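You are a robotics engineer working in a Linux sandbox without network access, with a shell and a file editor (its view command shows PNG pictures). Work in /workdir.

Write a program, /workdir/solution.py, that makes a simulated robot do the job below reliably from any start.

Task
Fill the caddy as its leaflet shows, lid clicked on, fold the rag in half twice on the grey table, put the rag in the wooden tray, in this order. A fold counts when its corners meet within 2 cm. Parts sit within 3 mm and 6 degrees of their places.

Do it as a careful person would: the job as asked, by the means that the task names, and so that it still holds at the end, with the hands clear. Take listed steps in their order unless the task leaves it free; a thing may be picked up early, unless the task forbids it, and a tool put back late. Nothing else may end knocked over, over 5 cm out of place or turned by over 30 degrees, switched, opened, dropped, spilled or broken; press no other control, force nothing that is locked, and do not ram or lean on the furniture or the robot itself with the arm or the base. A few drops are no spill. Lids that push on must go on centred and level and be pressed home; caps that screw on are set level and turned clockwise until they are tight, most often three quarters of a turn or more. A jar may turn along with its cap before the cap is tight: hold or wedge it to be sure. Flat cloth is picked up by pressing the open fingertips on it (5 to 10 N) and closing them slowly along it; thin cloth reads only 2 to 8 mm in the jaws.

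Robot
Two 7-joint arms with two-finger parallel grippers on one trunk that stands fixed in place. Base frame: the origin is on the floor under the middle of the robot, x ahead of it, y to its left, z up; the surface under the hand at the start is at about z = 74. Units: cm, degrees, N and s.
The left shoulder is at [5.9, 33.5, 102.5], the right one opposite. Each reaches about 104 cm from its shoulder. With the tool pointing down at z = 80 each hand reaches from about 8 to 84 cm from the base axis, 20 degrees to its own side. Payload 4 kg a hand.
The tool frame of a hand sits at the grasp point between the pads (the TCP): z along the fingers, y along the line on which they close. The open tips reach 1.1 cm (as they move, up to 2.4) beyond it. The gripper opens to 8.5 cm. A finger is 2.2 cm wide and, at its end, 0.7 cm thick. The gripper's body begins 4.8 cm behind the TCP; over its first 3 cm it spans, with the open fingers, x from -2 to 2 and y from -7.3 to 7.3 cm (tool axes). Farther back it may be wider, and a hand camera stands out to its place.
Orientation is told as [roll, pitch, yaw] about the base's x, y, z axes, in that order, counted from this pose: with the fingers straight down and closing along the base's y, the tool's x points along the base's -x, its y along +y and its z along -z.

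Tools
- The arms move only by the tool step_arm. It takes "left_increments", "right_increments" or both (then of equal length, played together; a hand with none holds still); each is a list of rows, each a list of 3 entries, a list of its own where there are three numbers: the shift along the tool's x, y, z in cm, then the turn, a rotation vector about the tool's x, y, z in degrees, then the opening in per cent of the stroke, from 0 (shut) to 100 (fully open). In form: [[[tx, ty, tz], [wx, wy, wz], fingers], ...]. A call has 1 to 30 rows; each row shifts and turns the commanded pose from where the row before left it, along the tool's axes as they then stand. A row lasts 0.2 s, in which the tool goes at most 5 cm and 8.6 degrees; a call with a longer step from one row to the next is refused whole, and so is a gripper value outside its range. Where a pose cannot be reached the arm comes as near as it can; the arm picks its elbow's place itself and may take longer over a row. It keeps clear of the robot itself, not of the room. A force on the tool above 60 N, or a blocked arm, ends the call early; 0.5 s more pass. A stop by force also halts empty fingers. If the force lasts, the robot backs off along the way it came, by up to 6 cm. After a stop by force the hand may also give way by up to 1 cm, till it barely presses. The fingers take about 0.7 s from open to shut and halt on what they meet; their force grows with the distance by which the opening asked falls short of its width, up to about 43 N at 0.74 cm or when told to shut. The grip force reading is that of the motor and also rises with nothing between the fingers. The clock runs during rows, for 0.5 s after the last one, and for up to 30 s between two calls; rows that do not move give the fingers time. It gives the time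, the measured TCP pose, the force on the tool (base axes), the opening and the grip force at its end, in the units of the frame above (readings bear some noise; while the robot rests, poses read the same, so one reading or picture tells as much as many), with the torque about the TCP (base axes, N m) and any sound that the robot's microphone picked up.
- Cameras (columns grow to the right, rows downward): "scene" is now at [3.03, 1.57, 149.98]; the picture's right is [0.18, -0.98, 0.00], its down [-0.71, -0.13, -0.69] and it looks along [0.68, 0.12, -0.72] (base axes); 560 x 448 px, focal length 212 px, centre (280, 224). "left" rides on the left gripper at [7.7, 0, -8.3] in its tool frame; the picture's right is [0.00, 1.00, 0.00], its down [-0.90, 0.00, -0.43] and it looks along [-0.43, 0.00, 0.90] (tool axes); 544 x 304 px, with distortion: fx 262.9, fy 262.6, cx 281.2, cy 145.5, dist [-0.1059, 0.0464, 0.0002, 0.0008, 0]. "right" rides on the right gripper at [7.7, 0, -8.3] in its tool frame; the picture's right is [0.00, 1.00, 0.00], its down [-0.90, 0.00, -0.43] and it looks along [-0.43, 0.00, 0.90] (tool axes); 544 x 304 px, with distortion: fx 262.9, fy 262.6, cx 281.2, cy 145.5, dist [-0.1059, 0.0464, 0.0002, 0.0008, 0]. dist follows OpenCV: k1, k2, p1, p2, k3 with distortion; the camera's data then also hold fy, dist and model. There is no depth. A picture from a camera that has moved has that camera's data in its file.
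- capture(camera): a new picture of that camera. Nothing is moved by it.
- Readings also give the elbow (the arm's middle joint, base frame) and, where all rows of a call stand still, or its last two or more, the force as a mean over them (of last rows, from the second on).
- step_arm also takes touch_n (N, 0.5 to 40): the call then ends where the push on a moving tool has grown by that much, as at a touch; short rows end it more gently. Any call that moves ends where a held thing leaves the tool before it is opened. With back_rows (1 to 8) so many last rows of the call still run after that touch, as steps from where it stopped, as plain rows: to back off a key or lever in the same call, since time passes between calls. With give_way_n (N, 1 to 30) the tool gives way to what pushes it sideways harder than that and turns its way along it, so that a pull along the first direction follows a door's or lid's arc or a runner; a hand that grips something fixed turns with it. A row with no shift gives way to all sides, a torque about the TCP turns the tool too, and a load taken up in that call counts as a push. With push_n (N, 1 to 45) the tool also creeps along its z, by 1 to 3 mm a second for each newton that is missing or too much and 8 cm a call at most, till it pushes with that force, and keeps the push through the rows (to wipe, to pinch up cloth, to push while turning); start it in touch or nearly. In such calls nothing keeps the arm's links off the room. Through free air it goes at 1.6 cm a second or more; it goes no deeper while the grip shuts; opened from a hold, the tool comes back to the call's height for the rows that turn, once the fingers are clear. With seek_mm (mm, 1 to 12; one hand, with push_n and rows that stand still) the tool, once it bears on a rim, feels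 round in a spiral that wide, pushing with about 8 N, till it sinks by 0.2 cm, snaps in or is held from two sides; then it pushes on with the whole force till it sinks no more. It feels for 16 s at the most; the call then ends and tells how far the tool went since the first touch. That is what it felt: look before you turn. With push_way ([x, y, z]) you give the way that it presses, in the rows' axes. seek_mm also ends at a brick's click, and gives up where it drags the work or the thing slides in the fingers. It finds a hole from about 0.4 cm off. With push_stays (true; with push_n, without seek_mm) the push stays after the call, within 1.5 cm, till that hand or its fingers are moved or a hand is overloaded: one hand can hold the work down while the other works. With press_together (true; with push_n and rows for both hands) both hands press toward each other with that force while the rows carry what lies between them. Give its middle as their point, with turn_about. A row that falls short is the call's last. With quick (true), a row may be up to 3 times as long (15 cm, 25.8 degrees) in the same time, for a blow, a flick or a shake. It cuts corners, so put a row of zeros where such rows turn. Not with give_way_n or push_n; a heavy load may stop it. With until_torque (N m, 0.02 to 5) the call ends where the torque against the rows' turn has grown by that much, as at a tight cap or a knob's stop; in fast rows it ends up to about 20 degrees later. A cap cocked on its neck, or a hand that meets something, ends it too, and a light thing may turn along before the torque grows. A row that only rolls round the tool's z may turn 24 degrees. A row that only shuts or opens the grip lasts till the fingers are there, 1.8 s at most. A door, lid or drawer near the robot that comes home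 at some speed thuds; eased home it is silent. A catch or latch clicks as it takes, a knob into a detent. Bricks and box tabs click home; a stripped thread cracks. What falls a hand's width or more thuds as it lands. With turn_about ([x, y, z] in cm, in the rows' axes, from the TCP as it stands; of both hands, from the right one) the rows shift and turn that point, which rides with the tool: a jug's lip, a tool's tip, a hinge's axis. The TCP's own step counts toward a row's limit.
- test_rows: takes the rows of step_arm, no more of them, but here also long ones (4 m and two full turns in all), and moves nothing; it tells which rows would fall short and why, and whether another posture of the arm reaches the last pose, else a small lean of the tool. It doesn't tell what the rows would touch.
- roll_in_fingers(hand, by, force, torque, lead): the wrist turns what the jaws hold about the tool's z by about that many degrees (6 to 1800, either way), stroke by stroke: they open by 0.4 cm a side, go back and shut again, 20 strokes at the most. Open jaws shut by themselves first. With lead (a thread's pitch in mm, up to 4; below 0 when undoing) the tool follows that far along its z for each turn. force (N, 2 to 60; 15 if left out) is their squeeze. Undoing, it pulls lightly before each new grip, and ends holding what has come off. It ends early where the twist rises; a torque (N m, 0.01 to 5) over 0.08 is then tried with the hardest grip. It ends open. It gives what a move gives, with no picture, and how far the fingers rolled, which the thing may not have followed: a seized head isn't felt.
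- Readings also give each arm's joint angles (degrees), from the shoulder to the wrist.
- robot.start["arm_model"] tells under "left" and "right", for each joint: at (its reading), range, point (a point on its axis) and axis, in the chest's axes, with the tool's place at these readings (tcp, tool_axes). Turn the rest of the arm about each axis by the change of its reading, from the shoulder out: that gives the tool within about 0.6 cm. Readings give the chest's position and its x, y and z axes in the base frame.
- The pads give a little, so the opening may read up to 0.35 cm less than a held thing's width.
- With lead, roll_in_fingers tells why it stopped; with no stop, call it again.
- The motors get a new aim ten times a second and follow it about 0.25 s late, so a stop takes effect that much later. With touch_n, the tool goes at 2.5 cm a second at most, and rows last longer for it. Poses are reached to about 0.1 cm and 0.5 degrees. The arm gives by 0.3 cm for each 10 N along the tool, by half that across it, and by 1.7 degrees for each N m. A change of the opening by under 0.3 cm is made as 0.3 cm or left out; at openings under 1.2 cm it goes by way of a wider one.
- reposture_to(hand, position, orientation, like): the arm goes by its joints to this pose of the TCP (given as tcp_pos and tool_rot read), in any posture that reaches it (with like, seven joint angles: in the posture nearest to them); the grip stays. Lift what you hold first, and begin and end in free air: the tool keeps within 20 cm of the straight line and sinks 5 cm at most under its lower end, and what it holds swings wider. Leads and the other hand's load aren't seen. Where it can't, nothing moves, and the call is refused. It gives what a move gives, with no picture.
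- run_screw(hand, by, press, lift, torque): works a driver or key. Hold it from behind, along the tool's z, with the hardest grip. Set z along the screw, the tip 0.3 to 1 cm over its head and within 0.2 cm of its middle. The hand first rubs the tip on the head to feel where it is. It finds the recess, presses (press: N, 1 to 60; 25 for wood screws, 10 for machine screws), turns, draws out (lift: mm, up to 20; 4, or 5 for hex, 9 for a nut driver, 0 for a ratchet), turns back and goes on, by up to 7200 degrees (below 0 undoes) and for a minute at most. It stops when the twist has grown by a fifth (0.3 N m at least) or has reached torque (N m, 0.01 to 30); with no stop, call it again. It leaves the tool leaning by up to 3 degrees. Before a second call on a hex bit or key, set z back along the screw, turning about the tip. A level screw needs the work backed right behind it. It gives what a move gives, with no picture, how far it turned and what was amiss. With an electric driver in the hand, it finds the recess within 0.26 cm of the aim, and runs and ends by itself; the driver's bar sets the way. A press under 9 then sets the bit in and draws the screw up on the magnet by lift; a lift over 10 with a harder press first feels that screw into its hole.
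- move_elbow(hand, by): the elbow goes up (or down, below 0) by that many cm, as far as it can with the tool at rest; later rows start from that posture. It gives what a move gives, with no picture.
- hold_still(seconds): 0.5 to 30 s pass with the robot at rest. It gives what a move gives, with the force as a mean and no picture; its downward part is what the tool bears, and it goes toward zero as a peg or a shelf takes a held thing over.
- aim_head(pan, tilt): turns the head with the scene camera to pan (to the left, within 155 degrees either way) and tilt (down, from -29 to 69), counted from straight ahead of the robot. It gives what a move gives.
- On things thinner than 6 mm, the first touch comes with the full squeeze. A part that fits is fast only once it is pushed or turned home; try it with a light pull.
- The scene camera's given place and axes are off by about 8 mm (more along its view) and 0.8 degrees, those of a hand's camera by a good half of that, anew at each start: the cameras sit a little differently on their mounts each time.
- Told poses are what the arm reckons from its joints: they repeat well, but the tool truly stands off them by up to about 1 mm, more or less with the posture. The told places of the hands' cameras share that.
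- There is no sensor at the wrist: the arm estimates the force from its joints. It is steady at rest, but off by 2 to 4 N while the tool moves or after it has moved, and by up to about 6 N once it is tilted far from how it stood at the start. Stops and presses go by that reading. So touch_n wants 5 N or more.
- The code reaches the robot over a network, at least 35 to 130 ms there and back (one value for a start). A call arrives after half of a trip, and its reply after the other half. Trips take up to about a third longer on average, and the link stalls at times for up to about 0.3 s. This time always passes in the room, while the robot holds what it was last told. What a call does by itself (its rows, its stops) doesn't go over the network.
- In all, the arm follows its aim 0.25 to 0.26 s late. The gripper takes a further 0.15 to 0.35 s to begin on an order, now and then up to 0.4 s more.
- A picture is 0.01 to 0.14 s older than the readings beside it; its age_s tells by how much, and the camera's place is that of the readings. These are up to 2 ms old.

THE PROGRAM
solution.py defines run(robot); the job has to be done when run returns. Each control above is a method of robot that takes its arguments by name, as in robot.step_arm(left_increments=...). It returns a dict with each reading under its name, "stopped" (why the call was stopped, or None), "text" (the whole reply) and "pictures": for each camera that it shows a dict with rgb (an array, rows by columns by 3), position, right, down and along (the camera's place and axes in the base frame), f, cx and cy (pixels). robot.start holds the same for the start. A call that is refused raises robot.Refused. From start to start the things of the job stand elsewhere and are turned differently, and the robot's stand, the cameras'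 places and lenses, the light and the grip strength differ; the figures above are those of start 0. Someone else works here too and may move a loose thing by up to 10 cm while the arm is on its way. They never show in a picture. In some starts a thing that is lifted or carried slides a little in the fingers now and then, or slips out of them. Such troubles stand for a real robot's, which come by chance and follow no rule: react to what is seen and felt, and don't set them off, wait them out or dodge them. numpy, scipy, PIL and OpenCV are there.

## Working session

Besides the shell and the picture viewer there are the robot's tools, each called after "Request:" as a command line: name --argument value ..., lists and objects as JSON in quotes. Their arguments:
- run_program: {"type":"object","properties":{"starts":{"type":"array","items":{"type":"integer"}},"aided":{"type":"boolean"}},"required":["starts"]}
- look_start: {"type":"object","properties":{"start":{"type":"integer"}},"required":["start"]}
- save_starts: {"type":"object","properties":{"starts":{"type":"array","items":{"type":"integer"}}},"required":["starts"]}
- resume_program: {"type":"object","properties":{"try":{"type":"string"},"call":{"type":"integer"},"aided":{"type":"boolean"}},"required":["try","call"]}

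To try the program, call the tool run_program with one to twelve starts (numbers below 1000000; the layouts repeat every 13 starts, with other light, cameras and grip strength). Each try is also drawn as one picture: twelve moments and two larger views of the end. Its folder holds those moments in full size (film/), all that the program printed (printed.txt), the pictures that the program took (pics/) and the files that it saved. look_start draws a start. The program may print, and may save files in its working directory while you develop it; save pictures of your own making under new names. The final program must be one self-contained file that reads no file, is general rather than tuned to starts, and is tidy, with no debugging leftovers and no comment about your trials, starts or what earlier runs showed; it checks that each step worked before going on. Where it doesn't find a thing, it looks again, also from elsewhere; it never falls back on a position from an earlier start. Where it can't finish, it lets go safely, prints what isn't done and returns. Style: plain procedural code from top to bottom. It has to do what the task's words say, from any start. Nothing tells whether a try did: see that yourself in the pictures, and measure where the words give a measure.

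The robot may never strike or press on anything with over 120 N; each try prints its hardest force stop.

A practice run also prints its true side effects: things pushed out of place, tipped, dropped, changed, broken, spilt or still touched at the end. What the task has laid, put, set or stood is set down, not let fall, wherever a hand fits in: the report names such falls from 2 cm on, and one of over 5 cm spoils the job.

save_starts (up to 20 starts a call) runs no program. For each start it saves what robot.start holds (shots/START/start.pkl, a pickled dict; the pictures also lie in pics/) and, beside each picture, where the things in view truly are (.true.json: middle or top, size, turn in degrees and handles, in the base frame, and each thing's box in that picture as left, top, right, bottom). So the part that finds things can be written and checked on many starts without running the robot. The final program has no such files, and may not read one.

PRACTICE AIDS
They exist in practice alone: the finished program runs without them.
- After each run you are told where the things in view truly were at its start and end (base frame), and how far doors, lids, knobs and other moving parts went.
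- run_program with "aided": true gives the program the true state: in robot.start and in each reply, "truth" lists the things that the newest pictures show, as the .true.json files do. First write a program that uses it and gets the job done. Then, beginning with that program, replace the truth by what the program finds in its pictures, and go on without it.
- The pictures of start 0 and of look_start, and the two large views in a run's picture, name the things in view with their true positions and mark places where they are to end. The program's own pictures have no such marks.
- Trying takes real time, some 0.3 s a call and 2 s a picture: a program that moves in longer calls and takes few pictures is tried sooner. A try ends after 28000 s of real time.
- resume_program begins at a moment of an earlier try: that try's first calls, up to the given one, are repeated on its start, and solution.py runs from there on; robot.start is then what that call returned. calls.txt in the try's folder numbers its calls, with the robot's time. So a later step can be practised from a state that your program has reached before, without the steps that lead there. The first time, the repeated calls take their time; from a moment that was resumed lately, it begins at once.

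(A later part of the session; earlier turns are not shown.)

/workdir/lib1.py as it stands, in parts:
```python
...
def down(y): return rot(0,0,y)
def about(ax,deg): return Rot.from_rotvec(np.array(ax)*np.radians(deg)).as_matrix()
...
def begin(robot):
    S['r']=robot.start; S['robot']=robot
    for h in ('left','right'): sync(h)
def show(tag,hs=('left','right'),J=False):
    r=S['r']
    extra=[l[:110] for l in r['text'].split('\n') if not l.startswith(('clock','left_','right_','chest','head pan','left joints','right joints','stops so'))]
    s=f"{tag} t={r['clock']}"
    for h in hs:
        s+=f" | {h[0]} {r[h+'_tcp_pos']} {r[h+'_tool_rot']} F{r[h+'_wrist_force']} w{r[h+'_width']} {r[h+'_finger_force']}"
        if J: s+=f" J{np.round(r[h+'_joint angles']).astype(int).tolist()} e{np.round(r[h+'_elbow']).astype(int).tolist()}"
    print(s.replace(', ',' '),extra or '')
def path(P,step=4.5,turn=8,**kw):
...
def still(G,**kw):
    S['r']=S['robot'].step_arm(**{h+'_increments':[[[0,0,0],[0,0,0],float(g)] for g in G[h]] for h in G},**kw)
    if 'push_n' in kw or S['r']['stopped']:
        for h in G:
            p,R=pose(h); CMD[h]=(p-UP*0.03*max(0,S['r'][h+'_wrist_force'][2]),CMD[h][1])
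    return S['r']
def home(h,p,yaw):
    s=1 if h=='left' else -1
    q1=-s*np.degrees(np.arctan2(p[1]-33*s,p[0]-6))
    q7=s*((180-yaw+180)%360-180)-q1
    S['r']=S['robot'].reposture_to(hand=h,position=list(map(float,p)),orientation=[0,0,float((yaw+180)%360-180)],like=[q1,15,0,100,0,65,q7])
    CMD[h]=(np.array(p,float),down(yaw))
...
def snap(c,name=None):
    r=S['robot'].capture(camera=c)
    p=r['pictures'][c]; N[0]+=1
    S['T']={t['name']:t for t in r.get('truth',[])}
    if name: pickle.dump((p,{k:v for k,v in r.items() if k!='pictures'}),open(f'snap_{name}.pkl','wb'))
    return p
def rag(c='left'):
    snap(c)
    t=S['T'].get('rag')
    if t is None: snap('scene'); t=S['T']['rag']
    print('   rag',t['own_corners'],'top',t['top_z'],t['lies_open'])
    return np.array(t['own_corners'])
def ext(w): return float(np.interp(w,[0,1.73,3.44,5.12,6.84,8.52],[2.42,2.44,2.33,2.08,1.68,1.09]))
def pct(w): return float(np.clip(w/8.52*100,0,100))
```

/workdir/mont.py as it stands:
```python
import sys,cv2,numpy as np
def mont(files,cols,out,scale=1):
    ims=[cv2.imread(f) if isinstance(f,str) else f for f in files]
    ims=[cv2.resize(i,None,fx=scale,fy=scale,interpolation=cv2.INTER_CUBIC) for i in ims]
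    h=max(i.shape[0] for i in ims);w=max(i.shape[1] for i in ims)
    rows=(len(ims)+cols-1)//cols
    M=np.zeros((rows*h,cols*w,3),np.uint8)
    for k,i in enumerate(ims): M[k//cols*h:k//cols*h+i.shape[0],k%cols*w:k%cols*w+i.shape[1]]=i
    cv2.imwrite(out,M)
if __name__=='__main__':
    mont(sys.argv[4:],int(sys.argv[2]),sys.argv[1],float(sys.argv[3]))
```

```bash
cd /workdir; ls runs
```

```text
002_start1
003_start1
004_start1
004_start3
004_start9
```

```bash
cd /workdir; python3 mont.py v/a.png 3 1 $(ls runs/004_start3/pics/*_right.png | tail -7)  $(ls runs/004_start3/pics/*_left.png | tail -1) $(ls runs/004_start1/pics/*_right.png | sed -n '3p')
```

```text
(no output)
```

View /workdir/v/a.png

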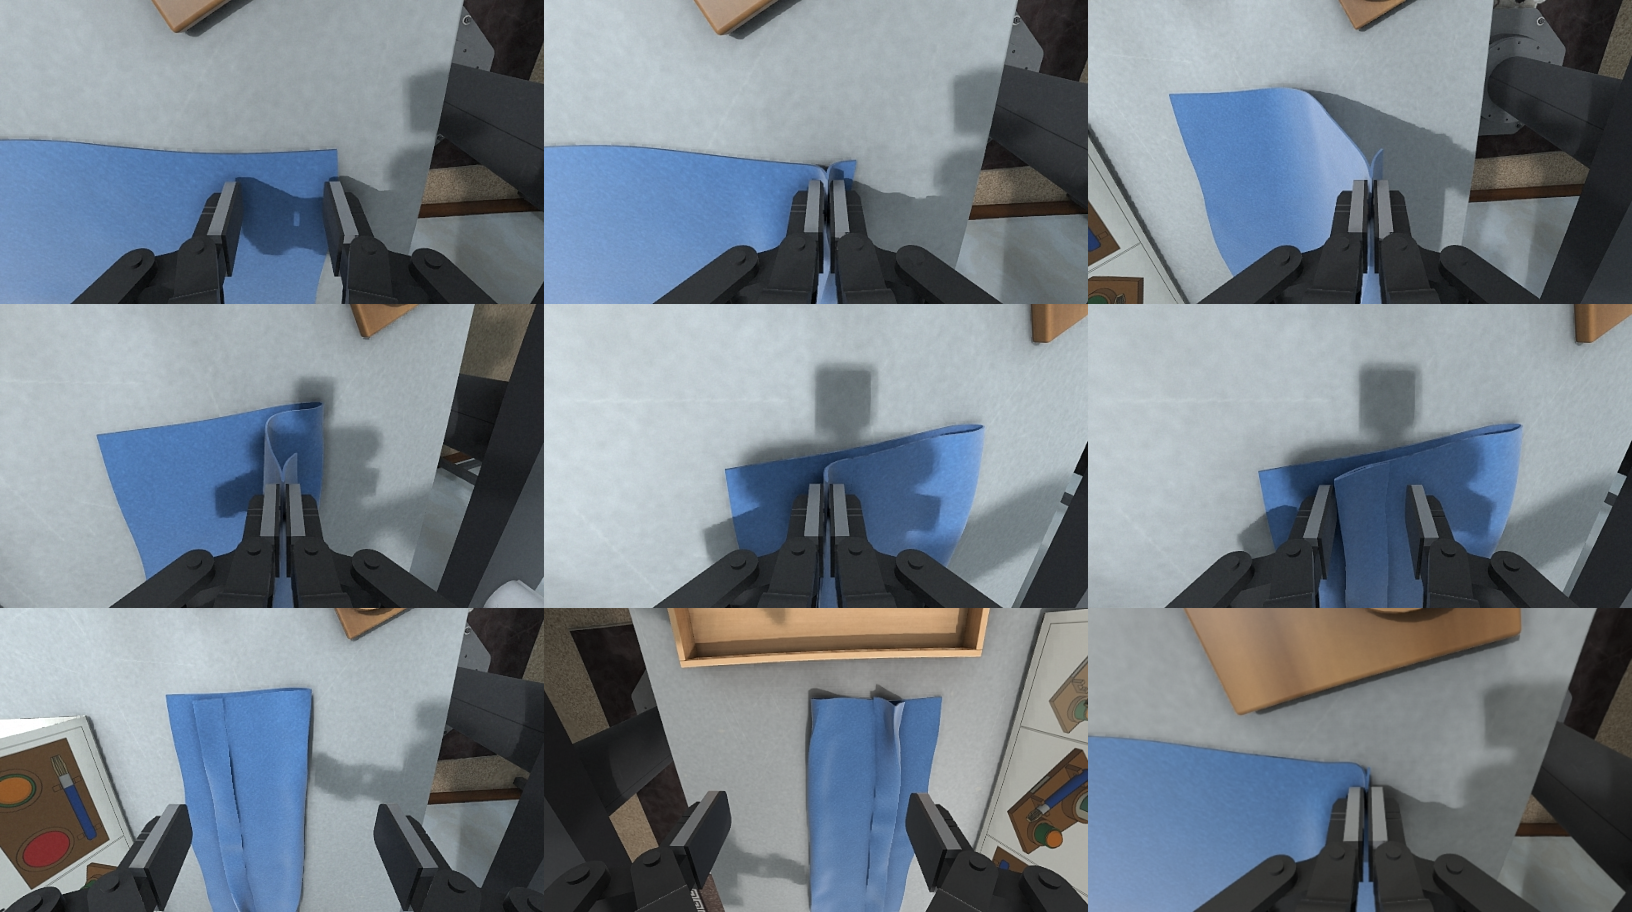

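```bash
cd /workdir; cat >> lib1.py <<'E'
import builtins
def print(*a):
    with open('log.txt','a') as f: builtins.print(*a,file=f)
def pinch(hs,w,n=7):
    g=pct(w)
    for h in hs: still({h:[g]*4},push_n=n)
    for h in hs:
        still({h:list(np.linspace(g,0,10))+[0]},push_n=n);show('shut',[h])
def gaps(c): return [round(float(np.linalg.norm(c[i]-c[j])),1) for i,j in ((0,3),(1,2),(0,1),(3,2),(0,2),(1,3))]
E
cat lib1.py > solution.py; cat >> solution.py <<'E'
def run(robot):
    t0=time.time()
    begin(robot)
    T={t['name']:t for t in robot.start['truth']}
    c=np.array(T['rag']['own_corners'])  # near-left, near-right, far-right, far-left
    w,w2={403:(4,4),409:(5,6),397:(6,8)}[int(round(c[0,0]*10))]
    print('variant',w,w2)
    ex=(c[3]-c[0]);ex[2]=0;ex/=np.linalg.norm(ex);ey=np.array([-ex[1],ex[0],0])
    a=np.degrees(np.arctan2(ex[1],ex[0]))
    R={'left':down(a-90),'right':down(a+90)}
    c[:,2]=74
    G={'left':(c[0]+c[3])/2-3*ey,'right':(c[1]+c[2])/2+3*ey}
    home('left',[45,20,100],a-90);home('right',[45,-22,100],a+90)
    g=pct(w)
    path({h:[(G[h]+16*UP,R[h],g),(G[h]+3*UP,R[h],g)] for h in G})
    pinch(G,w)
    snap('right')
    path({h:[(G[h]+17.5*UP,R[h],0),(G[h]+17.5*UP+8*ex,R[h],0)] for h in G},step=2);show('lift')
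    c=rag('right');print(gaps(c))
    Rt={h:about(ey,-25)@R[h] for h in G}
    path({h:[(G[h]+14*UP+4*ex,R[h],0),(G[h]+8*UP-2*ex,Rt[h],0),(G[h]+3.2*UP-8*ex,Rt[h],0)] for h in G},step=1.5);show('laid')
    c=rag('right');print(gaps(c))
    path({h:[(G[h]+3.4*UP-9*ex,Rt[h],25),(G[h]+4*UP-11*ex,Rt[h],35),(G[h]+8*UP-14*ex,Rt[h],35),(G[h]+22*UP-8*ex,R[h],100)] for h in G},step=1.5);show('up')
    c=rag('right');print(gaps(c))
    # second fold
    path({'right':[(np.array([40,-35,100]),R['right'],100)]})
    h='left'
    ey=(c[0]+c[3]-c[1]-c[2]);ey[2]=0;ey/=np.linalg.norm(ey);ex=np.array([ey[1],-ey[0],0]);a=np.degrees(np.arctan2(ex[1],ex[0]))
    m=c.mean(0)-7.3*ex;m[2]=74
    R=down(a+180);g=pct(w2)
    path({h:[(m+16*UP,R,g),(m+3.2*UP,R,g)]});show('above',[h],J=True)
    pinch([h],w2)
    snap(h)
    path({h:[(m+20.5*UP,R,0),(m+20.5*UP+9*ey,R,0)]},step=2);show('lift',[h])
    c=rag(h);print(gaps(c));snap('scene')
    Rt=about(ex,25)@R
    path({h:[(m+17*UP+5*ey,R,0),(m+10*UP-2*ey,Rt,0),(m+3.5*UP-10*ey,Rt,0)]},step=1.5);show('laid',[h],J=True)
    c=rag(h);print(gaps(c))
    path({h:[(m+3.7*UP-11*ey,Rt,25),(m+4.3*UP-13*ey,Rt,35),(m+8*UP-16*ey,Rt,35),(m+18*UP,R,100)]},step=1.5);show('up',[h])
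    c=rag(h);print(gaps(c))
E
```

```text
(no output)
```

Request:
run_program --starts '[1,3,9]' --aided true

```text
start 1: the program ran to its end; ended at 73 s after 26 calls; force stops 0; side effects: paste rag is still touched; picture: runs/005_start1/film.png
truly, at the start (base frame, cm): paste caddy middle [46.6, -33.9, 75.4], turned 108.0 degrees; paste jar middle [66.6, -29.0, 77.0], turned 3.0 degrees; sponge damper middle [69.1, -39.9, 75.7], turned -18.0 degrees; round brush middle [59.5, -38.5, 75.9], turned -86.0 degrees; jar lid middle [70.6, -48.4, 74.7], turned 173.0 degrees; rag middle [56.9, -2.7, 74.1], its own corners [[40.3, 15.1, 74.1], [42.6, -21.0, 74.1], [72.6, -19.9, 74.1], [70.3, 16.2, 74.3]], 100% lying open; grey table top [65.3, -4.0, 74.0], turned -90.0 degrees; wooden tray top [54.3, 31.5, 74.5], turned -90.0 degrees; brush rest middle [59.2, -37.1, 74.9], turned -86.0 degrees; wooden tray middle [54.3, 31.5, 75.5], turned -90.0 degrees; leaflet middle [83.3, -3.4, 87.3], turned -89.0 degrees
truly, at the end (base frame, cm): paste caddy middle [46.6, -33.9, 75.4], turned 108.0 degrees; paste jar middle [66.6, -29.0, 77.0], turned 3.0 degrees; sponge damper middle [69.1, -39.9, 75.7], turned -18.0 degrees; round brush middle [59.5, -38.5, 75.9], turned -86.0 degrees; jar lid middle [70.6, -48.4, 74.7], turned 173.0 degrees; rag middle [53.3, -0.7, 76.1], its own corners [[53.3, 8.0, 74.1], [56.6, 0.8, 74.1], [59.2, 4.1, 74.1], [55.4, 8.4, 74.1]], 21% lying open; wooden tray top [54.3, 31.5, 74.5], turned -90.0 degrees; leaflet middle [83.3, -3.4, 87.3], turned -89.0 degrees; brush rest middle [59.2, -37.1, 74.9], turned -86.0 degrees; wooden tray middle [54.3, 31.5, 75.5], turned -90.0 degrees

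start 3: the program ran to its end; ended at 64 s after 26 calls; force stops 0; side effects: none; picture: runs/005_start3/film.png
truly, at the start (base frame, cm): paste caddy middle [45.9, -30.1, 75.4], turned -63.0 degrees; paste jar middle [67.7, -31.6, 77.0], turned 69.0 degrees; sponge damper middle [80.6, -36.9, 75.7], turned -163.0 degrees; round brush middle [60.0, -30.7, 75.9], turned -80.0 degrees; jar lid middle [69.1, -44.3, 74.7], turned 120.0 degrees; rag middle [56.0, 3.4, 74.1], its own corners [[40.9, 22.5, 74.1], [40.2, -13.7, 74.1], [70.2, -15.1, 74.1], [70.9, 21.1, 74.3]], 100% lying open; grey table top [65.3, 1.0, 74.0], turned -90.0 degrees; wooden tray top [54.3, 36.5, 74.5], turned -90.0 degrees; brush rest middle [59.6, -29.3, 74.9], turned -80.0 degrees; wooden tray middle [54.3, 36.5, 75.5], turned -90.0 degrees; leaflet middle [83.9, 7.4, 87.3], turned -91.0 degrees
truly, at the end (base frame, cm): paste caddy middle [45.9, -30.1, 75.4], turned -63.0 degrees; paste jar middle [67.7, -31.6, 77.0], turned 69.0 degrees; sponge damper middle [80.6, -36.9, 75.7], turned -163.0 degrees; round brush middle [60.0, -30.7, 75.9], turned -80.0 degrees; jar lid middle [69.1, -44.3, 74.7], turned 120.0 degrees; rag middle [53.0, 0.6, 75.7], its own corners [[51.5, 13.3, 74.1], [49.1, 0.8, 74.1], [60.4, 3.3, 76.2], [61.6, 6.5, 74.1]], 27% lying open; wooden tray top [54.3, 36.5, 74.5], turned -90.0 degrees; brush rest middle [59.6, -29.3, 74.9], turned -80.0 degrees; leaflet middle [83.9, 7.4, 87.3], turned -91.0 degrees

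start 9: the program ran to its end; ended at 88 s after 26 calls; force stops 0; side effects: none; picture: runs/005_start9/film.png
truly, at the start (base frame, cm): paste caddy middle [47.0, -28.0, 75.4], turned -72.0 degrees; paste jar middle [75.1, -22.7, 77.0], turned -108.0 degrees; sponge damper middle [66.7, -17.1, 75.7], turned -170.0 degrees; round brush middle [63.6, -31.2, 75.9], turned -125.0 degrees; jar lid middle [80.5, -33.9, 74.7], turned -42.0 degrees; rag middle [55.8, 8.2, 74.1], its own corners [[39.7, 26.5, 74.1], [40.9, -9.7, 74.1], [71.0, -9.5, 74.1], [69.8, 26.6, 74.3]], 100% lying open; grey table top [65.3, 6.0, 74.0], turned -90.0 degrees; wooden tray top [54.3, 41.5, 74.5], turned -90.0 degrees; leaflet middle [84.2, 18.6, 87.3], turned -87.0 degrees; brush rest middle [64.3, -29.9, 74.9], turned -125.0 degrees; wooden tray middle [54.3, 41.5, 75.5], turned -90.0 degrees
truly, at the end (base frame, cm): paste caddy middle [47.0, -28.0, 75.4], turned -72.0 degrees; paste jar middle [75.1, -22.7, 77.0], turned -108.0 degrees; sponge damper middle [66.7, -17.1, 75.7], turned -170.0 degrees; round brush middle [63.6, -31.2, 75.9], turned -125.0 degrees; jar lid middle [80.5, -33.9, 74.7], turned -42.0 degrees; rag middle [50.2, 7.8, 75.5], its own corners [[51.3, 19.6, 74.1], [54.2, 5.8, 74.1], [55.8, 15.0, 74.1], [53.4, 14.7, 74.6]], 26% lying open; grey table top [65.3, 6.0, 74.0], turned -90.0 degrees; wooden tray top [54.3, 41.5, 74.5], turned -90.0 degrees; leaflet middle [84.2, 18.6, 87.3], turned -87.0 degrees; brush rest middle [64.3, -29.9, 74.9], turned -125.0 degrees; wooden tray middle [54.3, 41.5, 75.5], turned -90.0 degrees
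```

```bash
cd /workdir; cat runs/005*/log.txt; python3 -c "
from mont import *
import glob
F=[]
for s in (1,3,9):
    f=[x for x in sorted(glob.glob(f'runs/005_start{s}/pics/*.png'))[3:] if 'scene' not in x]; F.append(f)
mont([f[k] for k in range(8) for f in F],3,'v/a.png',.8)"
```

```text
variant 4 4
shut t=29.5 | l [55.54 12.57 76.56] [0.3 -0.2 -87.9] F[-2.8 -0.7 8.3] w0.36 3.1 
shut t=38.6 | r [57.45 -17.41 76.58] [-0.2 0.0 92.2] F[-2.2 2.2 6.6] w0.36 3.4 
lift t=41.9 | l [63.23 13.0 91.13] [-0.2 0.0 -87.9] F[-1.0 -0.7 -0.6] w0.24 24.7 | r [65.41 -17.23 91.29] [0.2 0.0 92.1] F[-2.2 3.8 0.4] w0.2 24.7 
   rag [[63.6, 16.4, 75.3], [65.4, -19.6, 75.3], [66.6, -20.5, 75.5], [63.9, 15.1, 75.5]] top 90.2 0.09
[1.3, 1.5, 36.0, 35.7, 37.0, 34.7]
laid t=45.7 | l [47.41 12.35 77.19] [25.3 0.2 -88.0] F[0.0 -1.4 -0.8] w0.24 24.6 | r [49.48 -17.83 76.99] [-25.0 0.2 92.3] F[-0.5 1.8 1.0] w0.2 24.7 
   rag [[61.2, 16.7, 74.1], [64.1, -19.3, 74.1], [64.0, -20.2, 74.2], [61.2, 15.8, 74.4]] top 76.2 0.52
[0.9, 0.9, 36.1, 36.1, 37.0, 35.2]
up t=49.9 | l [47.44 12.38 96.02] [0.1 -0.1 -87.8] F[-0.7 0.4 -1.3] w8.52 0.0 | r [49.48 -17.86 95.76] [0.0 -0.1 92.3] F[0.3 1.3 0.6] w8.52 0.1 
   rag [[60.4, 17.1, 74.1], [63.6, -19.1, 74.1], [63.6, -19.9, 74.3], [60.2, 16.2, 74.5]] top 75.6 0.53
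[1.0, 0.8, 36.3, 36.3, 37.1, 35.5]
above t=55.8 | l [54.74 -2.08 77.13] [0.0 0.1 -174.9] F[0.4 0.4 0.1] w3.96 0.0 J[33 56 -5 70 6 54 -44] e[35 15 126] 
shut t=64.9 | l [54.89 -2.14 76.64] [0.0 0.6 -174.8] F[0.6 0.3 7.8] w0.76 6.5 
lift t=68.5 | l [53.59 6.98 94.19] [0.0 0.3 -174.8] F[1.6 -0.5 -0.9] w0.24 24.9 
   rag [[53.6, 7.8, 74.1], [56.6, 2.9, 74.1], [57.3, 5.5, 74.7], [54.5, 9.2, 74.3]] top 93.3 0.11
[1.7, 2.8, 5.7, 4.7, 4.4, 6.6]
laid t=72.0 | l [55.14 -7.16 81.44] [-24.8 0.0 -175.0] F[0.3 -1.7 1.4] w0.24 25.3 J[46 83 5 2 12 113 -47] e[35 3 107] ['left hand out of reach, approached as far as the arm can: row 14 (row 14: joint 4 at its end (1 is at the shou']
   rag [[53.3, 8.0, 74.1], [56.6, 0.8, 74.1], [59.2, 4.1, 74.1], [55.4, 8.4, 74.1]] top 81.9 0.21
[2.1, 4.2, 7.9, 5.7, 7.1, 7.7]
up t=73.3 | l [55.09 -7.23 81.33] [-24.8 0.0 -174.9] F[0.5 -1.9 0.8] w2.16 0.1 ['left hand out of reach, approached as far as the arm can: row 1 (row 1: joint 4 at its end (1 is at the should']
   rag [[53.3, 8.0, 74.1], [56.6, 0.8, 74.1], [59.2, 4.1, 74.1], [55.4, 8.4, 74.1]] top 80.4 0.21
[2.1, 4.2, 7.9, 5.7, 7.1, 7.7]
variant 5 6
shut t=25.7 | l [55.92 18.76 76.55] [0.4 -0.1 -92.8] F[1.3 0.9 6.6] w0.23 35.9 
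shut t=30.8 | r [55.53 -11.3 76.54] [-0.3 -0.2 87.4] F[0.6 0.6 7.5] w0.2 36.0 
lift t=33.8 | l [63.54 18.48 91.3] [0.0 -0.2 -92.8] F[0.6 -0.3 0.2] w0.23 35.9 | r [63.21 -11.88 91.27] [0.1 -0.1 87.4] F[1.4 0.5 -1.8] w0.2 35.7 
   rag [[64.2, 21.9, 75.5], [63.0, -14.1, 75.3], [64.0, -15.1, 75.5], [65.4, 20.7, 75.9]] top 90.2 0.09
[1.7, 1.4, 36.0, 35.8, 37.0, 34.9]
laid t=37.6 | l [47.57 19.22 77.08] [25.0 -0.1 -92.9] F[-0.7 -2.0 0.0] w0.23 36.4 | r [47.24 -11.1 77.02] [-25.2 0.0 87.4] F[0.5 1.9 -1.0] w0.2 35.9 
   rag [[61.8, 22.4, 74.1], [61.5, -13.8, 74.1], [61.5, -14.6, 74.3], [61.5, 21.5, 74.4]] top 76.1 0.52
[1.0, 0.8, 36.2, 36.1, 37.0, 35.3]
up t=41.8 | l [47.57 19.23 95.88] [0.1 0.1 -92.7] F[-0.1 -0.8 -0.6] w8.52 0.0 | r [47.19 -11.11 95.85] [-0.1 -0.2 87.4] F[1.6 0.8 -2.0] w8.52 0.0 
   rag [[60.7, 22.6, 74.1], [60.6, -13.7, 74.1], [60.6, -14.5, 74.3], [60.5, 21.7, 74.4]] top 75.6 0.53
[1.0, 0.8, 36.3, 36.2, 37.1, 35.4]
above t=47.7 | l [53.12 4.02 76.93] [-0.1 0.2 -180.0] F[0.4 0.4 -0.8] w6.04 0.1 J[29 50 -5 83 6 47 -36] e[35 18 129] 
shut t=54.1 | l [53.29 4.01 76.62] [0.3 0.2 -179.8] F[0.1 0.7 6.5] w1.0 35.0 
lift t=57.7 | l [53.09 13.09 94.25] [-0.1 -0.1 -179.9] F[0.7 -1.2 -1.4] w1.0 34.2 
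   rag [[54.3, 15.4, 74.1], [49.6, 1.2, 74.1], [58.3, 14.9, 75.8], [57.0, 14.8, 75.5]] top 93.9 0.16
[3.1, 16.3, 15.0, 1.3, 4.4, 15.5]
laid t=62.1 | l [53.11 -5.95 77.21] [-24.8 0.0 -179.9] F[0.5 1.0 1.5] w0.96 34.1 J[49 73 4 35 13 91 -49] e[33 3 115] 
   rag [[52.2, 14.6, 74.1], [49.2, 0.9, 74.1], [59.6, 5.4, 76.2], [60.5, 8.6, 74.1]] top 79.4 0.24
[10.2, 11.5, 14.0, 3.9, 12.0, 13.7]
up t=63.7 | l [53.11 -10.22 79.53] [-24.8 0.1 -179.9] F[-0.4 1.3 -1.5] w2.96 0.0 ['left hand out of reach, approached as far as the arm can: row 5 (row 5: joint 4 at its end (1 is at the should']
   rag [[51.5, 13.3, 74.1], [49.1, 0.8, 74.1], [60.4, 3.3, 76.2], [61.6, 6.5, 74.1]] top 78.7 0.27
[12.2, 11.8, 12.7, 4.0, 13.6, 13.7]
variant 6 8
shut t=41.8 | l [54.79 23.51 76.58] [0.1 0.0 -89.7] F[0.7 0.0 6.4] w0.44 2.6 
shut t=51.4 | r [55.96 -6.58 76.52] [-0.3 -0.2 90.3] F[-1.6 2.5 6.7] w0.4 2.1 
lift t=54.5 | l [62.71 23.61 91.44] [-0.1 -0.1 -89.7] F[-0.4 0.6 0.8] w0.4 2.4 | r [63.95 -6.61 91.32] [0.1 -0.1 90.3] F[-2.0 0.5 0.5] w0.32 22.4 
   rag [[62.6, 27.1, 77.2], [64.5, -9.0, 77.0], [66.0, -9.9, 77.2], [64.4, 25.9, 77.3]] top 90.7 0.1
[2.2, 1.8, 36.2, 35.8, 37.2, 34.9]
laid t=58.3 | l [46.73 23.57 77.16] [25.1 0.0 -89.8] F[-0.2 1.9 0.8] w0.4 2.6 | r [47.92 -6.66 77.04] [-25.0 0.1 90.1] F[-0.7 0.4 1.6] w0.32 21.9 
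   rag [[58.6, 27.1, 74.1], [60.5, -8.5, 74.1], [60.9, -9.4, 74.3], [59.0, 26.5, 74.4]] top 76.4 0.48
[0.8, 1.0, 35.7, 36.0, 36.6, 35.0]
up t=62.5 | l [46.72 23.6 95.98] [0.3 -0.2 -89.8] F[0.5 -0.7 1.3] w8.52 0.0 | r [47.9 -6.61 95.81] [-0.1 0.1 90.3] F[-1.5 -0.7 -0.4] w8.52 0.0 
   rag [[58.1, 27.4, 74.1], [59.7, -8.7, 74.1], [59.8, -9.6, 74.3], [58.2, 26.6, 74.4]] top 75.7 0.52
[0.9, 0.9, 36.1, 36.2, 37.0, 35.3]
above t=68.7 | l [51.68 8.62 77.05] [0.1 -0.2 -177.6] F[0.1 0.4 2.4] w8.04 0.0 J[25 47 -4 91 4 42 -34] e[34 20 131] 
shut t=74.8 | l [51.77 8.65 76.61] [0.2 0.4 -177.4] F[1.9 0.3 7.3] w1.12 19.2 
lift t=78.7 | l [51.07 17.66 94.43] [0.1 0.2 -177.4] F[-1.2 0.8 2.8] w1.12 18.8 
   rag [[54.6, 18.7, 74.1], [54.0, 6.6, 74.1], [55.7, 17.4, 74.9], [51.6, 18.7, 75.4]] top 93.6 0.13
[3.3, 11.0, 12.1, 4.3, 1.9, 12.4]
laid t=83.0 | l [51.98 -1.37 77.36] [-24.8 0.0 -177.5] F[-0.9 2.2 1.0] w1.12 18.8 J[47 66 4 51 13 82 -51] e[33 5 120] 
   rag [[51.9, 19.6, 74.1], [54.1, 6.1, 74.1], [55.7, 15.3, 74.1], [53.5, 15.1, 74.6]] top 79.3 0.24
[4.8, 9.3, 13.7, 2.3, 5.7, 9.0]
up t=87.6 | l [51.47 8.67 91.9] [0.0 0.3 -177.7] F[0.1 0.0 2.1] w8.52 0.1 
   rag [[51.3, 19.6, 74.1], [54.2, 5.8, 74.1], [55.8, 15.0, 74.1], [53.4, 14.7, 74.6]] top 79.1 0.26
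[5.4, 9.3, 14.1, 2.5, 6.4, 8.9]
```

View /workdir/v/a.png

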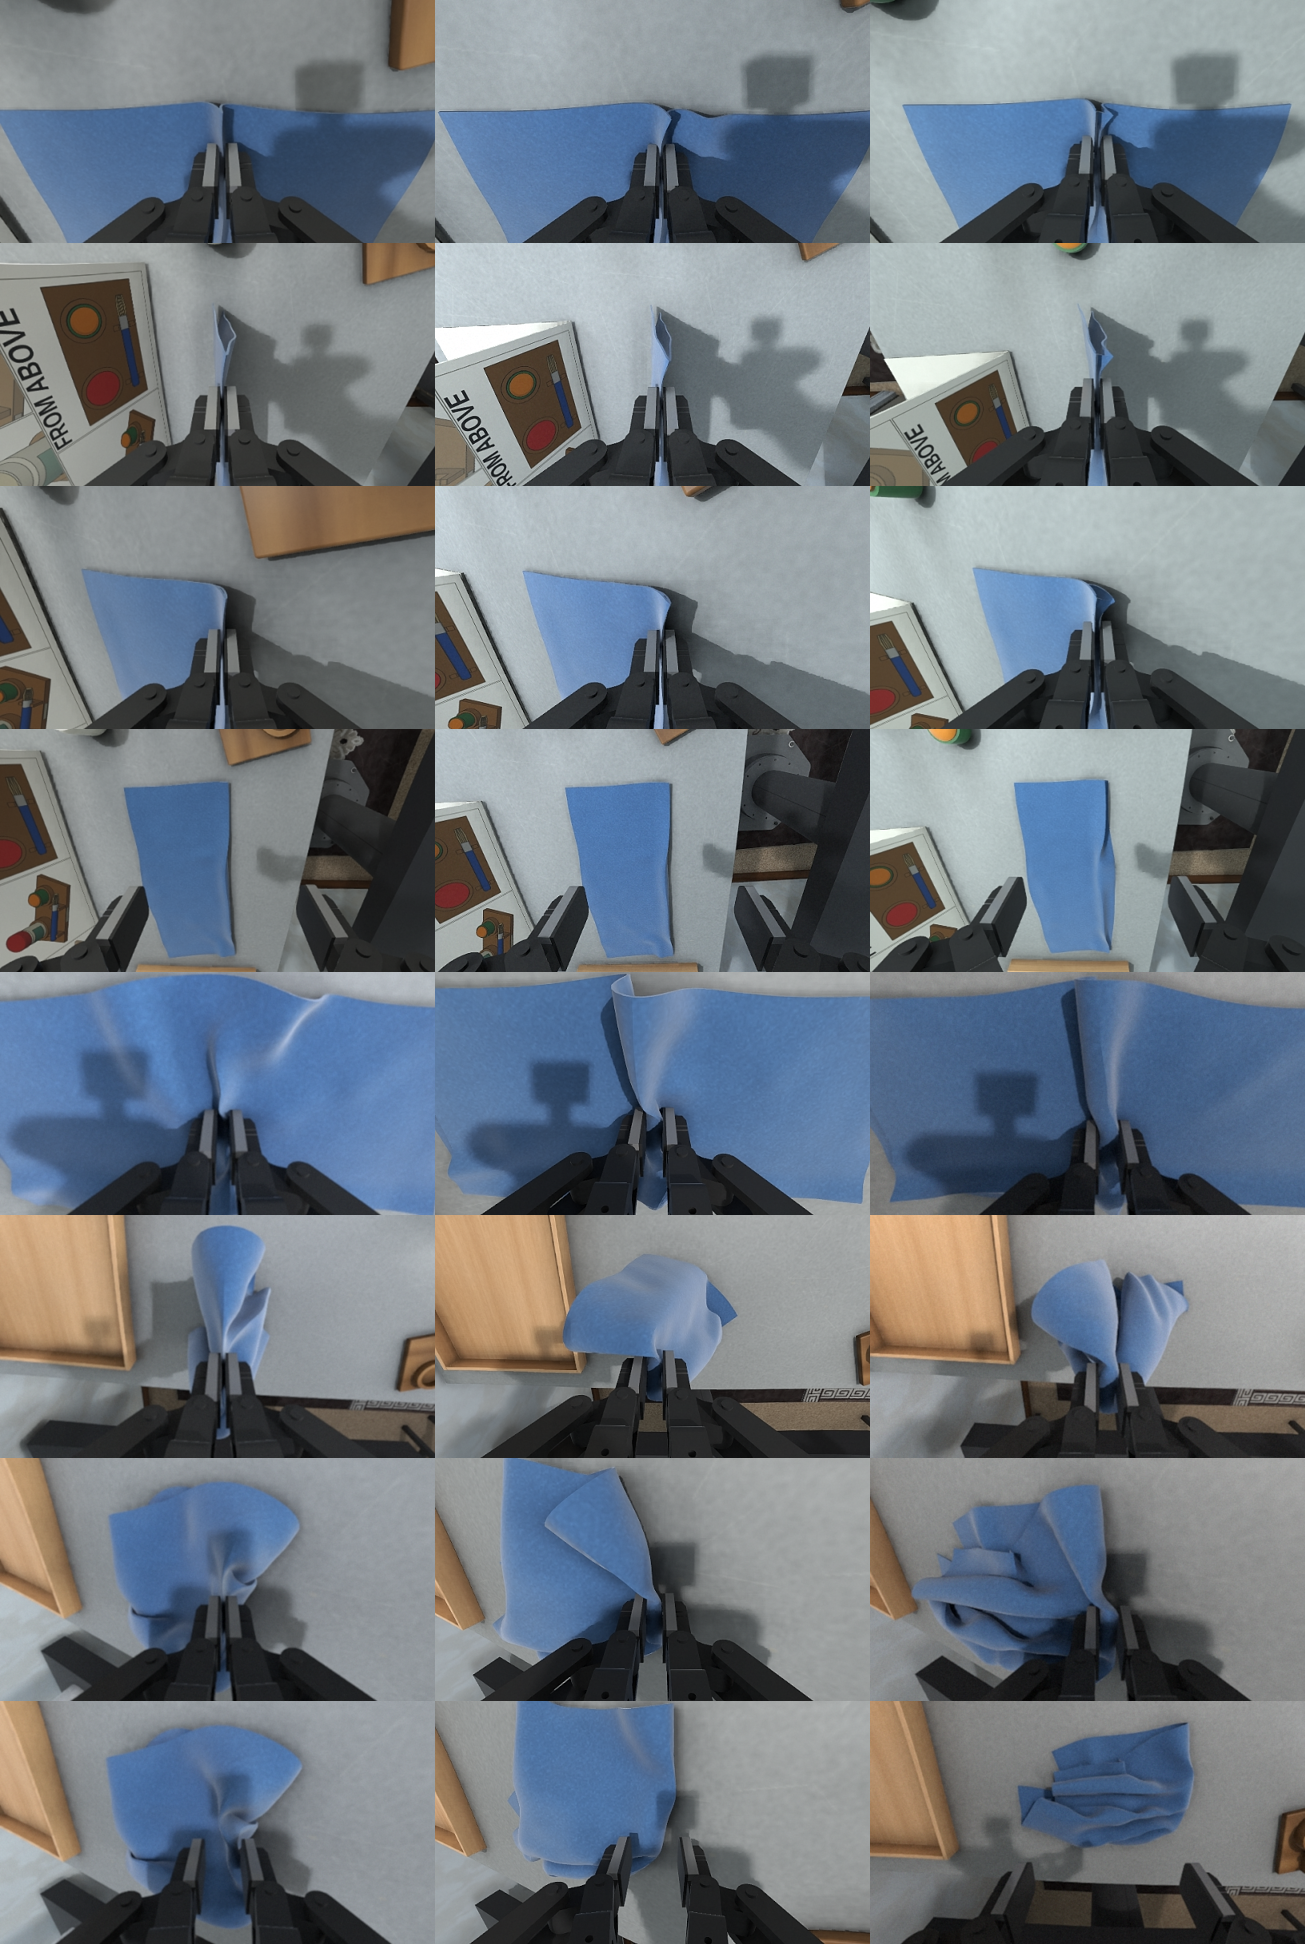

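```bash
cd /workdir; cat >> lib1.py <<'E'
def pinch2(hs,w,n=7):
    g=pct(w)
    still({h:[g]*4 for h in hs},push_n=n);show('push',hs)
    still({h:list(np.linspace(g,0,12))+[0,0] for h in hs},push_n=n);show('shut',hs)
def frame(v):
    v=np.array([v[0],v[1],0]);v/=np.linalg.norm(v);return v,np.array([-v[1],v[0],0]),np.degrees(np.arctan2(v[1],v[0]))
def tcp(tip,R,w=0):
    z=R[:,2];s=np.linalg.norm(z[:2])
    return tip-z*ext(w)+UP*1.1*s
def fold1(c,w=4.5):
    ex,ey,a=frame(c[3]-c[0]+c[2]-c[1])
    R={'left':down(a-90),'right':down(a+90)}
    c[:,2]=74
    G={'left':(c[0]+c[3])/2-3*ey,'right':(c[1]+c[2])/2+3*ey}
    home('left',[45,20,100],a-90);home('right',[45,-22,100],a+90)
    g=pct(w)
    path({h:[(G[h]+16*UP,R[h],g),(G[h]+3*UP,R[h],g)] for h in G})
    pinch2(list(G),w)
    path({h:[(G[h]+17.5*UP+6*ex,R[h],0)] for h in G},step=2);show('lift')
    Rt={h:about(ey,-20)@R[h] for h in G}
    path({h:[(G[h]+14*UP+2*ex,R[h],0),(G[h]+8*UP-4*ex,Rt[h],0),(G[h]+3.2*UP-10*ex,Rt[h],0)] for h in G},step=1.5);show('laid')
    path({h:[(G[h]+3.4*UP-11*ex,Rt[h],25),(G[h]+4*UP-13*ex,Rt[h],35),(G[h]+8*UP-15*ex,Rt[h],35),(G[h]+22*UP-8*ex,R[h],100)] for h in G},step=1.5);show('up')
    c=rag('right');print(gaps(c));return c
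def fold2(c,w,tn,tf,n=7,d=-1):
    e=c[0]+c[3]-c[1]-c[2];ex,ey,a=frame([e[1],-e[0]])
    m=c.mean(0);m[2]=74
    R={'left':about(ey,tf)@down(a+180),'right':about(ey,-tn)@down(a)}
    G={'left':m-2.8*ex,'right':m-12.3*ex}
    g=pct(w)
    path({'right':[(m-20*ex-18*ey+22*UP,down(a+45),g),(m-20*ex-14*ey+20*UP,R['right'],g)],'left':[(m+12*ey+22*UP,down(a+225),g),(m+8*ey+20*UP,R['left'],g)]});show('pre',J=True)
    path({h:[(tcp(G[h],R[h],w)+10*UP,R[h],g),(tcp(G[h],R[h],w)+1*UP,R[h],g)] for h in G});show('above',J=True)
    pinch2(list(G),w,n)
    snap('left');snap('right')
    G={h:tcp(G[h],R[h]) for h in G}
    path({h:[(G[h]+17.5*UP-9*d*ey,R[h],0)] for h in G},step=2);show('lift')
    c=rag('left');print(gaps(c));snap('right')
    Rt={h:about(ex,-10*d)@R[h] for h in G}
    path({h:[(G[h]+14.5*UP-5*d*ey,R[h],0),(G[h]+7.5*UP+2*d*ey,Rt[h],0),(G[h]+1*UP+10*d*ey,Rt[h],0)] for h in G},step=1.5);show('laid',J=True)
    c=rag('left');print(gaps(c))
    path({h:[(G[h]+1.2*UP+11*d*ey,Rt[h],25),(G[h]+1.8*UP+13.5*d*ey,Rt[h],35),(G[h]+6*UP+16*d*ey,Rt[h],35),(G[h]+15*UP+3*d*ey,R[h],100)] for h in G},step=1.5);show('up')
    c=rag('left');print(gaps(c),c.tolist());return c
E
cat lib1.py > solution.py; cat >> solution.py <<'E'
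def run(robot):
    begin(robot)
    T={t['name']:t for t in robot.start['truth']}
    c=np.array(T['rag']['own_corners'])
    v={403:(5,25,0,9),409:(6,20,5,7),397:(7,20,5,7)}[int(round(c[0,0]*10))]
    print('variant',v)
    c=fold1(c)
    c=fold2(c,*v)
E
cat > grid.py <<'E'
import sys,glob
from mont import *
F=[[x for x in sorted(glob.glob(d+'/pics/*.png')) if 'scene' not in x and '/000_' not in x] for d in sorted(glob.glob(sys.argv[1]))]
n=int(sys.argv[2]);F=[f[-n:] for f in F];blank=np.zeros((304,544,3),np.uint8)
mont([f[k] if k<len(f) else blank for k in range(n) for f in F],len(F),'v/a.png',float(sys.argv[3]) if len(sys.argv)>3 else .7)
E
```

```text
(no output)
```

Request:
run_program --starts '[1,3,9]' --aided true

```text
start 1: the program ran to its end; ended at 68 s after 22 calls; force stops 0; side effects: paste rag is still touched; picture: runs/006_start1/film.png
truly, at the start (base frame, cm): paste caddy middle [46.6, -33.9, 75.4], turned 108.0 degrees; paste jar middle [66.6, -29.0, 77.0], turned 3.0 degrees; sponge damper middle [69.1, -39.9, 75.7], turned -18.0 degrees; round brush middle [59.5, -38.5, 75.9], turned -86.0 degrees; jar lid middle [70.6, -48.4, 74.7], turned 173.0 degrees; rag middle [56.9, -2.7, 74.1], its own corners [[40.3, 15.1, 74.1], [42.6, -21.0, 74.1], [72.6, -19.9, 74.1], [70.3, 16.2, 74.3]], 100% lying open; grey table top [65.3, -4.0, 74.0], turned -90.0 degrees; wooden tray top [54.3, 31.5, 74.5], turned -90.0 degrees; brush rest middle [59.2, -37.1, 74.9], turned -86.0 degrees; wooden tray middle [54.3, 31.5, 75.5], turned -90.0 degrees; leaflet middle [83.3, -3.4, 87.3], turned -89.0 degrees
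truly, at the end (base frame, cm): paste caddy middle [46.6, -33.9, 75.4], turned 108.0 degrees; paste jar middle [66.6, -29.0, 77.0], turned 3.0 degrees; sponge damper middle [69.1, -39.9, 75.7], turned -18.0 degrees; round brush middle [59.5, -38.5, 75.9], turned -86.0 degrees; jar lid middle [70.6, -48.4, 74.7], turned 173.0 degrees; rag middle [51.8, -5.2, 74.6], its own corners [[54.4, 6.8, 74.2], [53.2, 3.6, 74.1], [57.8, 3.9, 74.1], [58.3, 3.7, 74.4]], 29% lying open; grey table top [65.3, -4.0, 74.0], turned -90.0 degrees; wooden tray top [54.3, 31.5, 74.5], turned -90.0 degrees; brush rest middle [59.2, -37.1, 74.9], turned -86.0 degrees; leaflet middle [83.3, -3.4, 87.3], turned -89.0 degrees; wooden tray middle [54.3, 31.5, 75.5], turned -90.0 degrees

start 3: the program ran to its end; ended at 60 s after 23 calls; force stops 0; side effects: none; picture: runs/006_start3/film.png
truly, at the start (base frame, cm): paste caddy middle [45.9, -30.1, 75.4], turned -63.0 degrees; paste jar middle [67.7, -31.6, 77.0], turned 69.0 degrees; sponge damper middle [80.6, -36.9, 75.7], turned -163.0 degrees; round brush middle [60.0, -30.7, 75.9], turned -80.0 degrees; jar lid middle [69.1, -44.3, 74.7], turned 120.0 degrees; rag middle [56.0, 3.4, 74.1], its own corners [[40.9, 22.5, 74.1], [40.2, -13.7, 74.1], [70.2, -15.1, 74.1], [70.9, 21.1, 74.3]], 100% lying open; grey table top [65.3, 1.0, 74.0], turned -90.0 degrees; wooden tray top [54.3, 36.5, 74.5], turned -90.0 degrees; brush rest middle [59.6, -29.3, 74.9], turned -80.0 degrees; wooden tray middle [54.3, 36.5, 75.5], turned -90.0 degrees; leaflet middle [83.9, 7.4, 87.3], turned -91.0 degrees
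truly, at the end (base frame, cm): paste caddy middle [45.9, -30.1, 75.4], turned -63.0 degrees; paste jar middle [67.7, -31.6, 77.0], turned 69.0 degrees; sponge damper middle [80.6, -36.9, 75.7], turned -163.0 degrees; round brush middle [60.0, -30.7, 75.9], turned -80.0 degrees; jar lid middle [69.1, -44.3, 74.7], turned 120.0 degrees; rag middle [51.7, 4.1, 74.2], its own corners [[58.5, 23.0, 74.1], [58.9, -13.3, 74.1], [58.9, -14.0, 74.3], [58.1, 22.2, 74.4]], 53% lying open; grey table top [65.3, 1.0, 74.0], turned -90.0 degrees; wooden tray top [54.3, 36.5, 74.5], turned -90.0 degrees; leaflet middle [83.9, 7.4, 87.3], turned -91.0 degrees; brush rest middle [59.6, -29.3, 74.9], turned -80.0 degrees; wooden tray middle [54.3, 36.5, 75.5], turned -90.0 degrees

start 9: the program ran to its end; ended at 80 s after 22 calls; force stops 0; side effects: none; picture: runs/006_start9/film.png
truly, at the start (base frame, cm): paste caddy middle [47.0, -28.0, 75.4], turned -72.0 degrees; paste jar middle [75.1, -22.7, 77.0], turned -108.0 degrees; sponge damper middle [66.7, -17.1, 75.7], turned -170.0 degrees; round brush middle [63.6, -31.2, 75.9], turned -125.0 degrees; jar lid middle [80.5, -33.9, 74.7], turned -42.0 degrees; rag middle [55.8, 8.2, 74.1], its own corners [[39.7, 26.5, 74.1], [40.9, -9.7, 74.1], [71.0, -9.5, 74.1], [69.8, 26.6, 74.3]], 100% lying open; grey table top [65.3, 6.0, 74.0], turned -90.0 degrees; wooden tray top [54.3, 41.5, 74.5], turned -90.0 degrees; leaflet middle [84.2, 18.6, 87.3], turned -87.0 degrees; brush rest middle [64.3, -29.9, 74.9], turned -125.0 degrees; wooden tray middle [54.3, 41.5, 75.5], turned -90.0 degrees
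truly, at the end (base frame, cm): paste caddy middle [47.0, -28.0, 75.4], turned -72.0 degrees; paste jar middle [75.1, -22.7, 77.0], turned -108.0 degrees; sponge damper middle [66.7, -17.1, 75.7], turned -170.0 degrees; round brush middle [63.6, -31.2, 75.9], turned -125.0 degrees; jar lid middle [80.5, -33.9, 74.7], turned -42.0 degrees; rag middle [49.7, 3.1, 74.5], its own corners [[46.4, 19.6, 74.1], [62.3, -3.9, 74.1], [62.7, -3.9, 74.3], [47.7, 18.0, 74.4]], 40% lying open; grey table top [65.3, 6.0, 74.0], turned -90.0 degrees; wooden tray top [54.3, 41.5, 74.5], turned -90.0 degrees; leaflet middle [84.2, 18.6, 87.3], turned -87.0 degrees; wooden tray middle [54.3, 41.5, 75.5], turned -90.0 degrees; brush rest middle [64.3, -29.9, 74.9], turned -125.0 degrees
```

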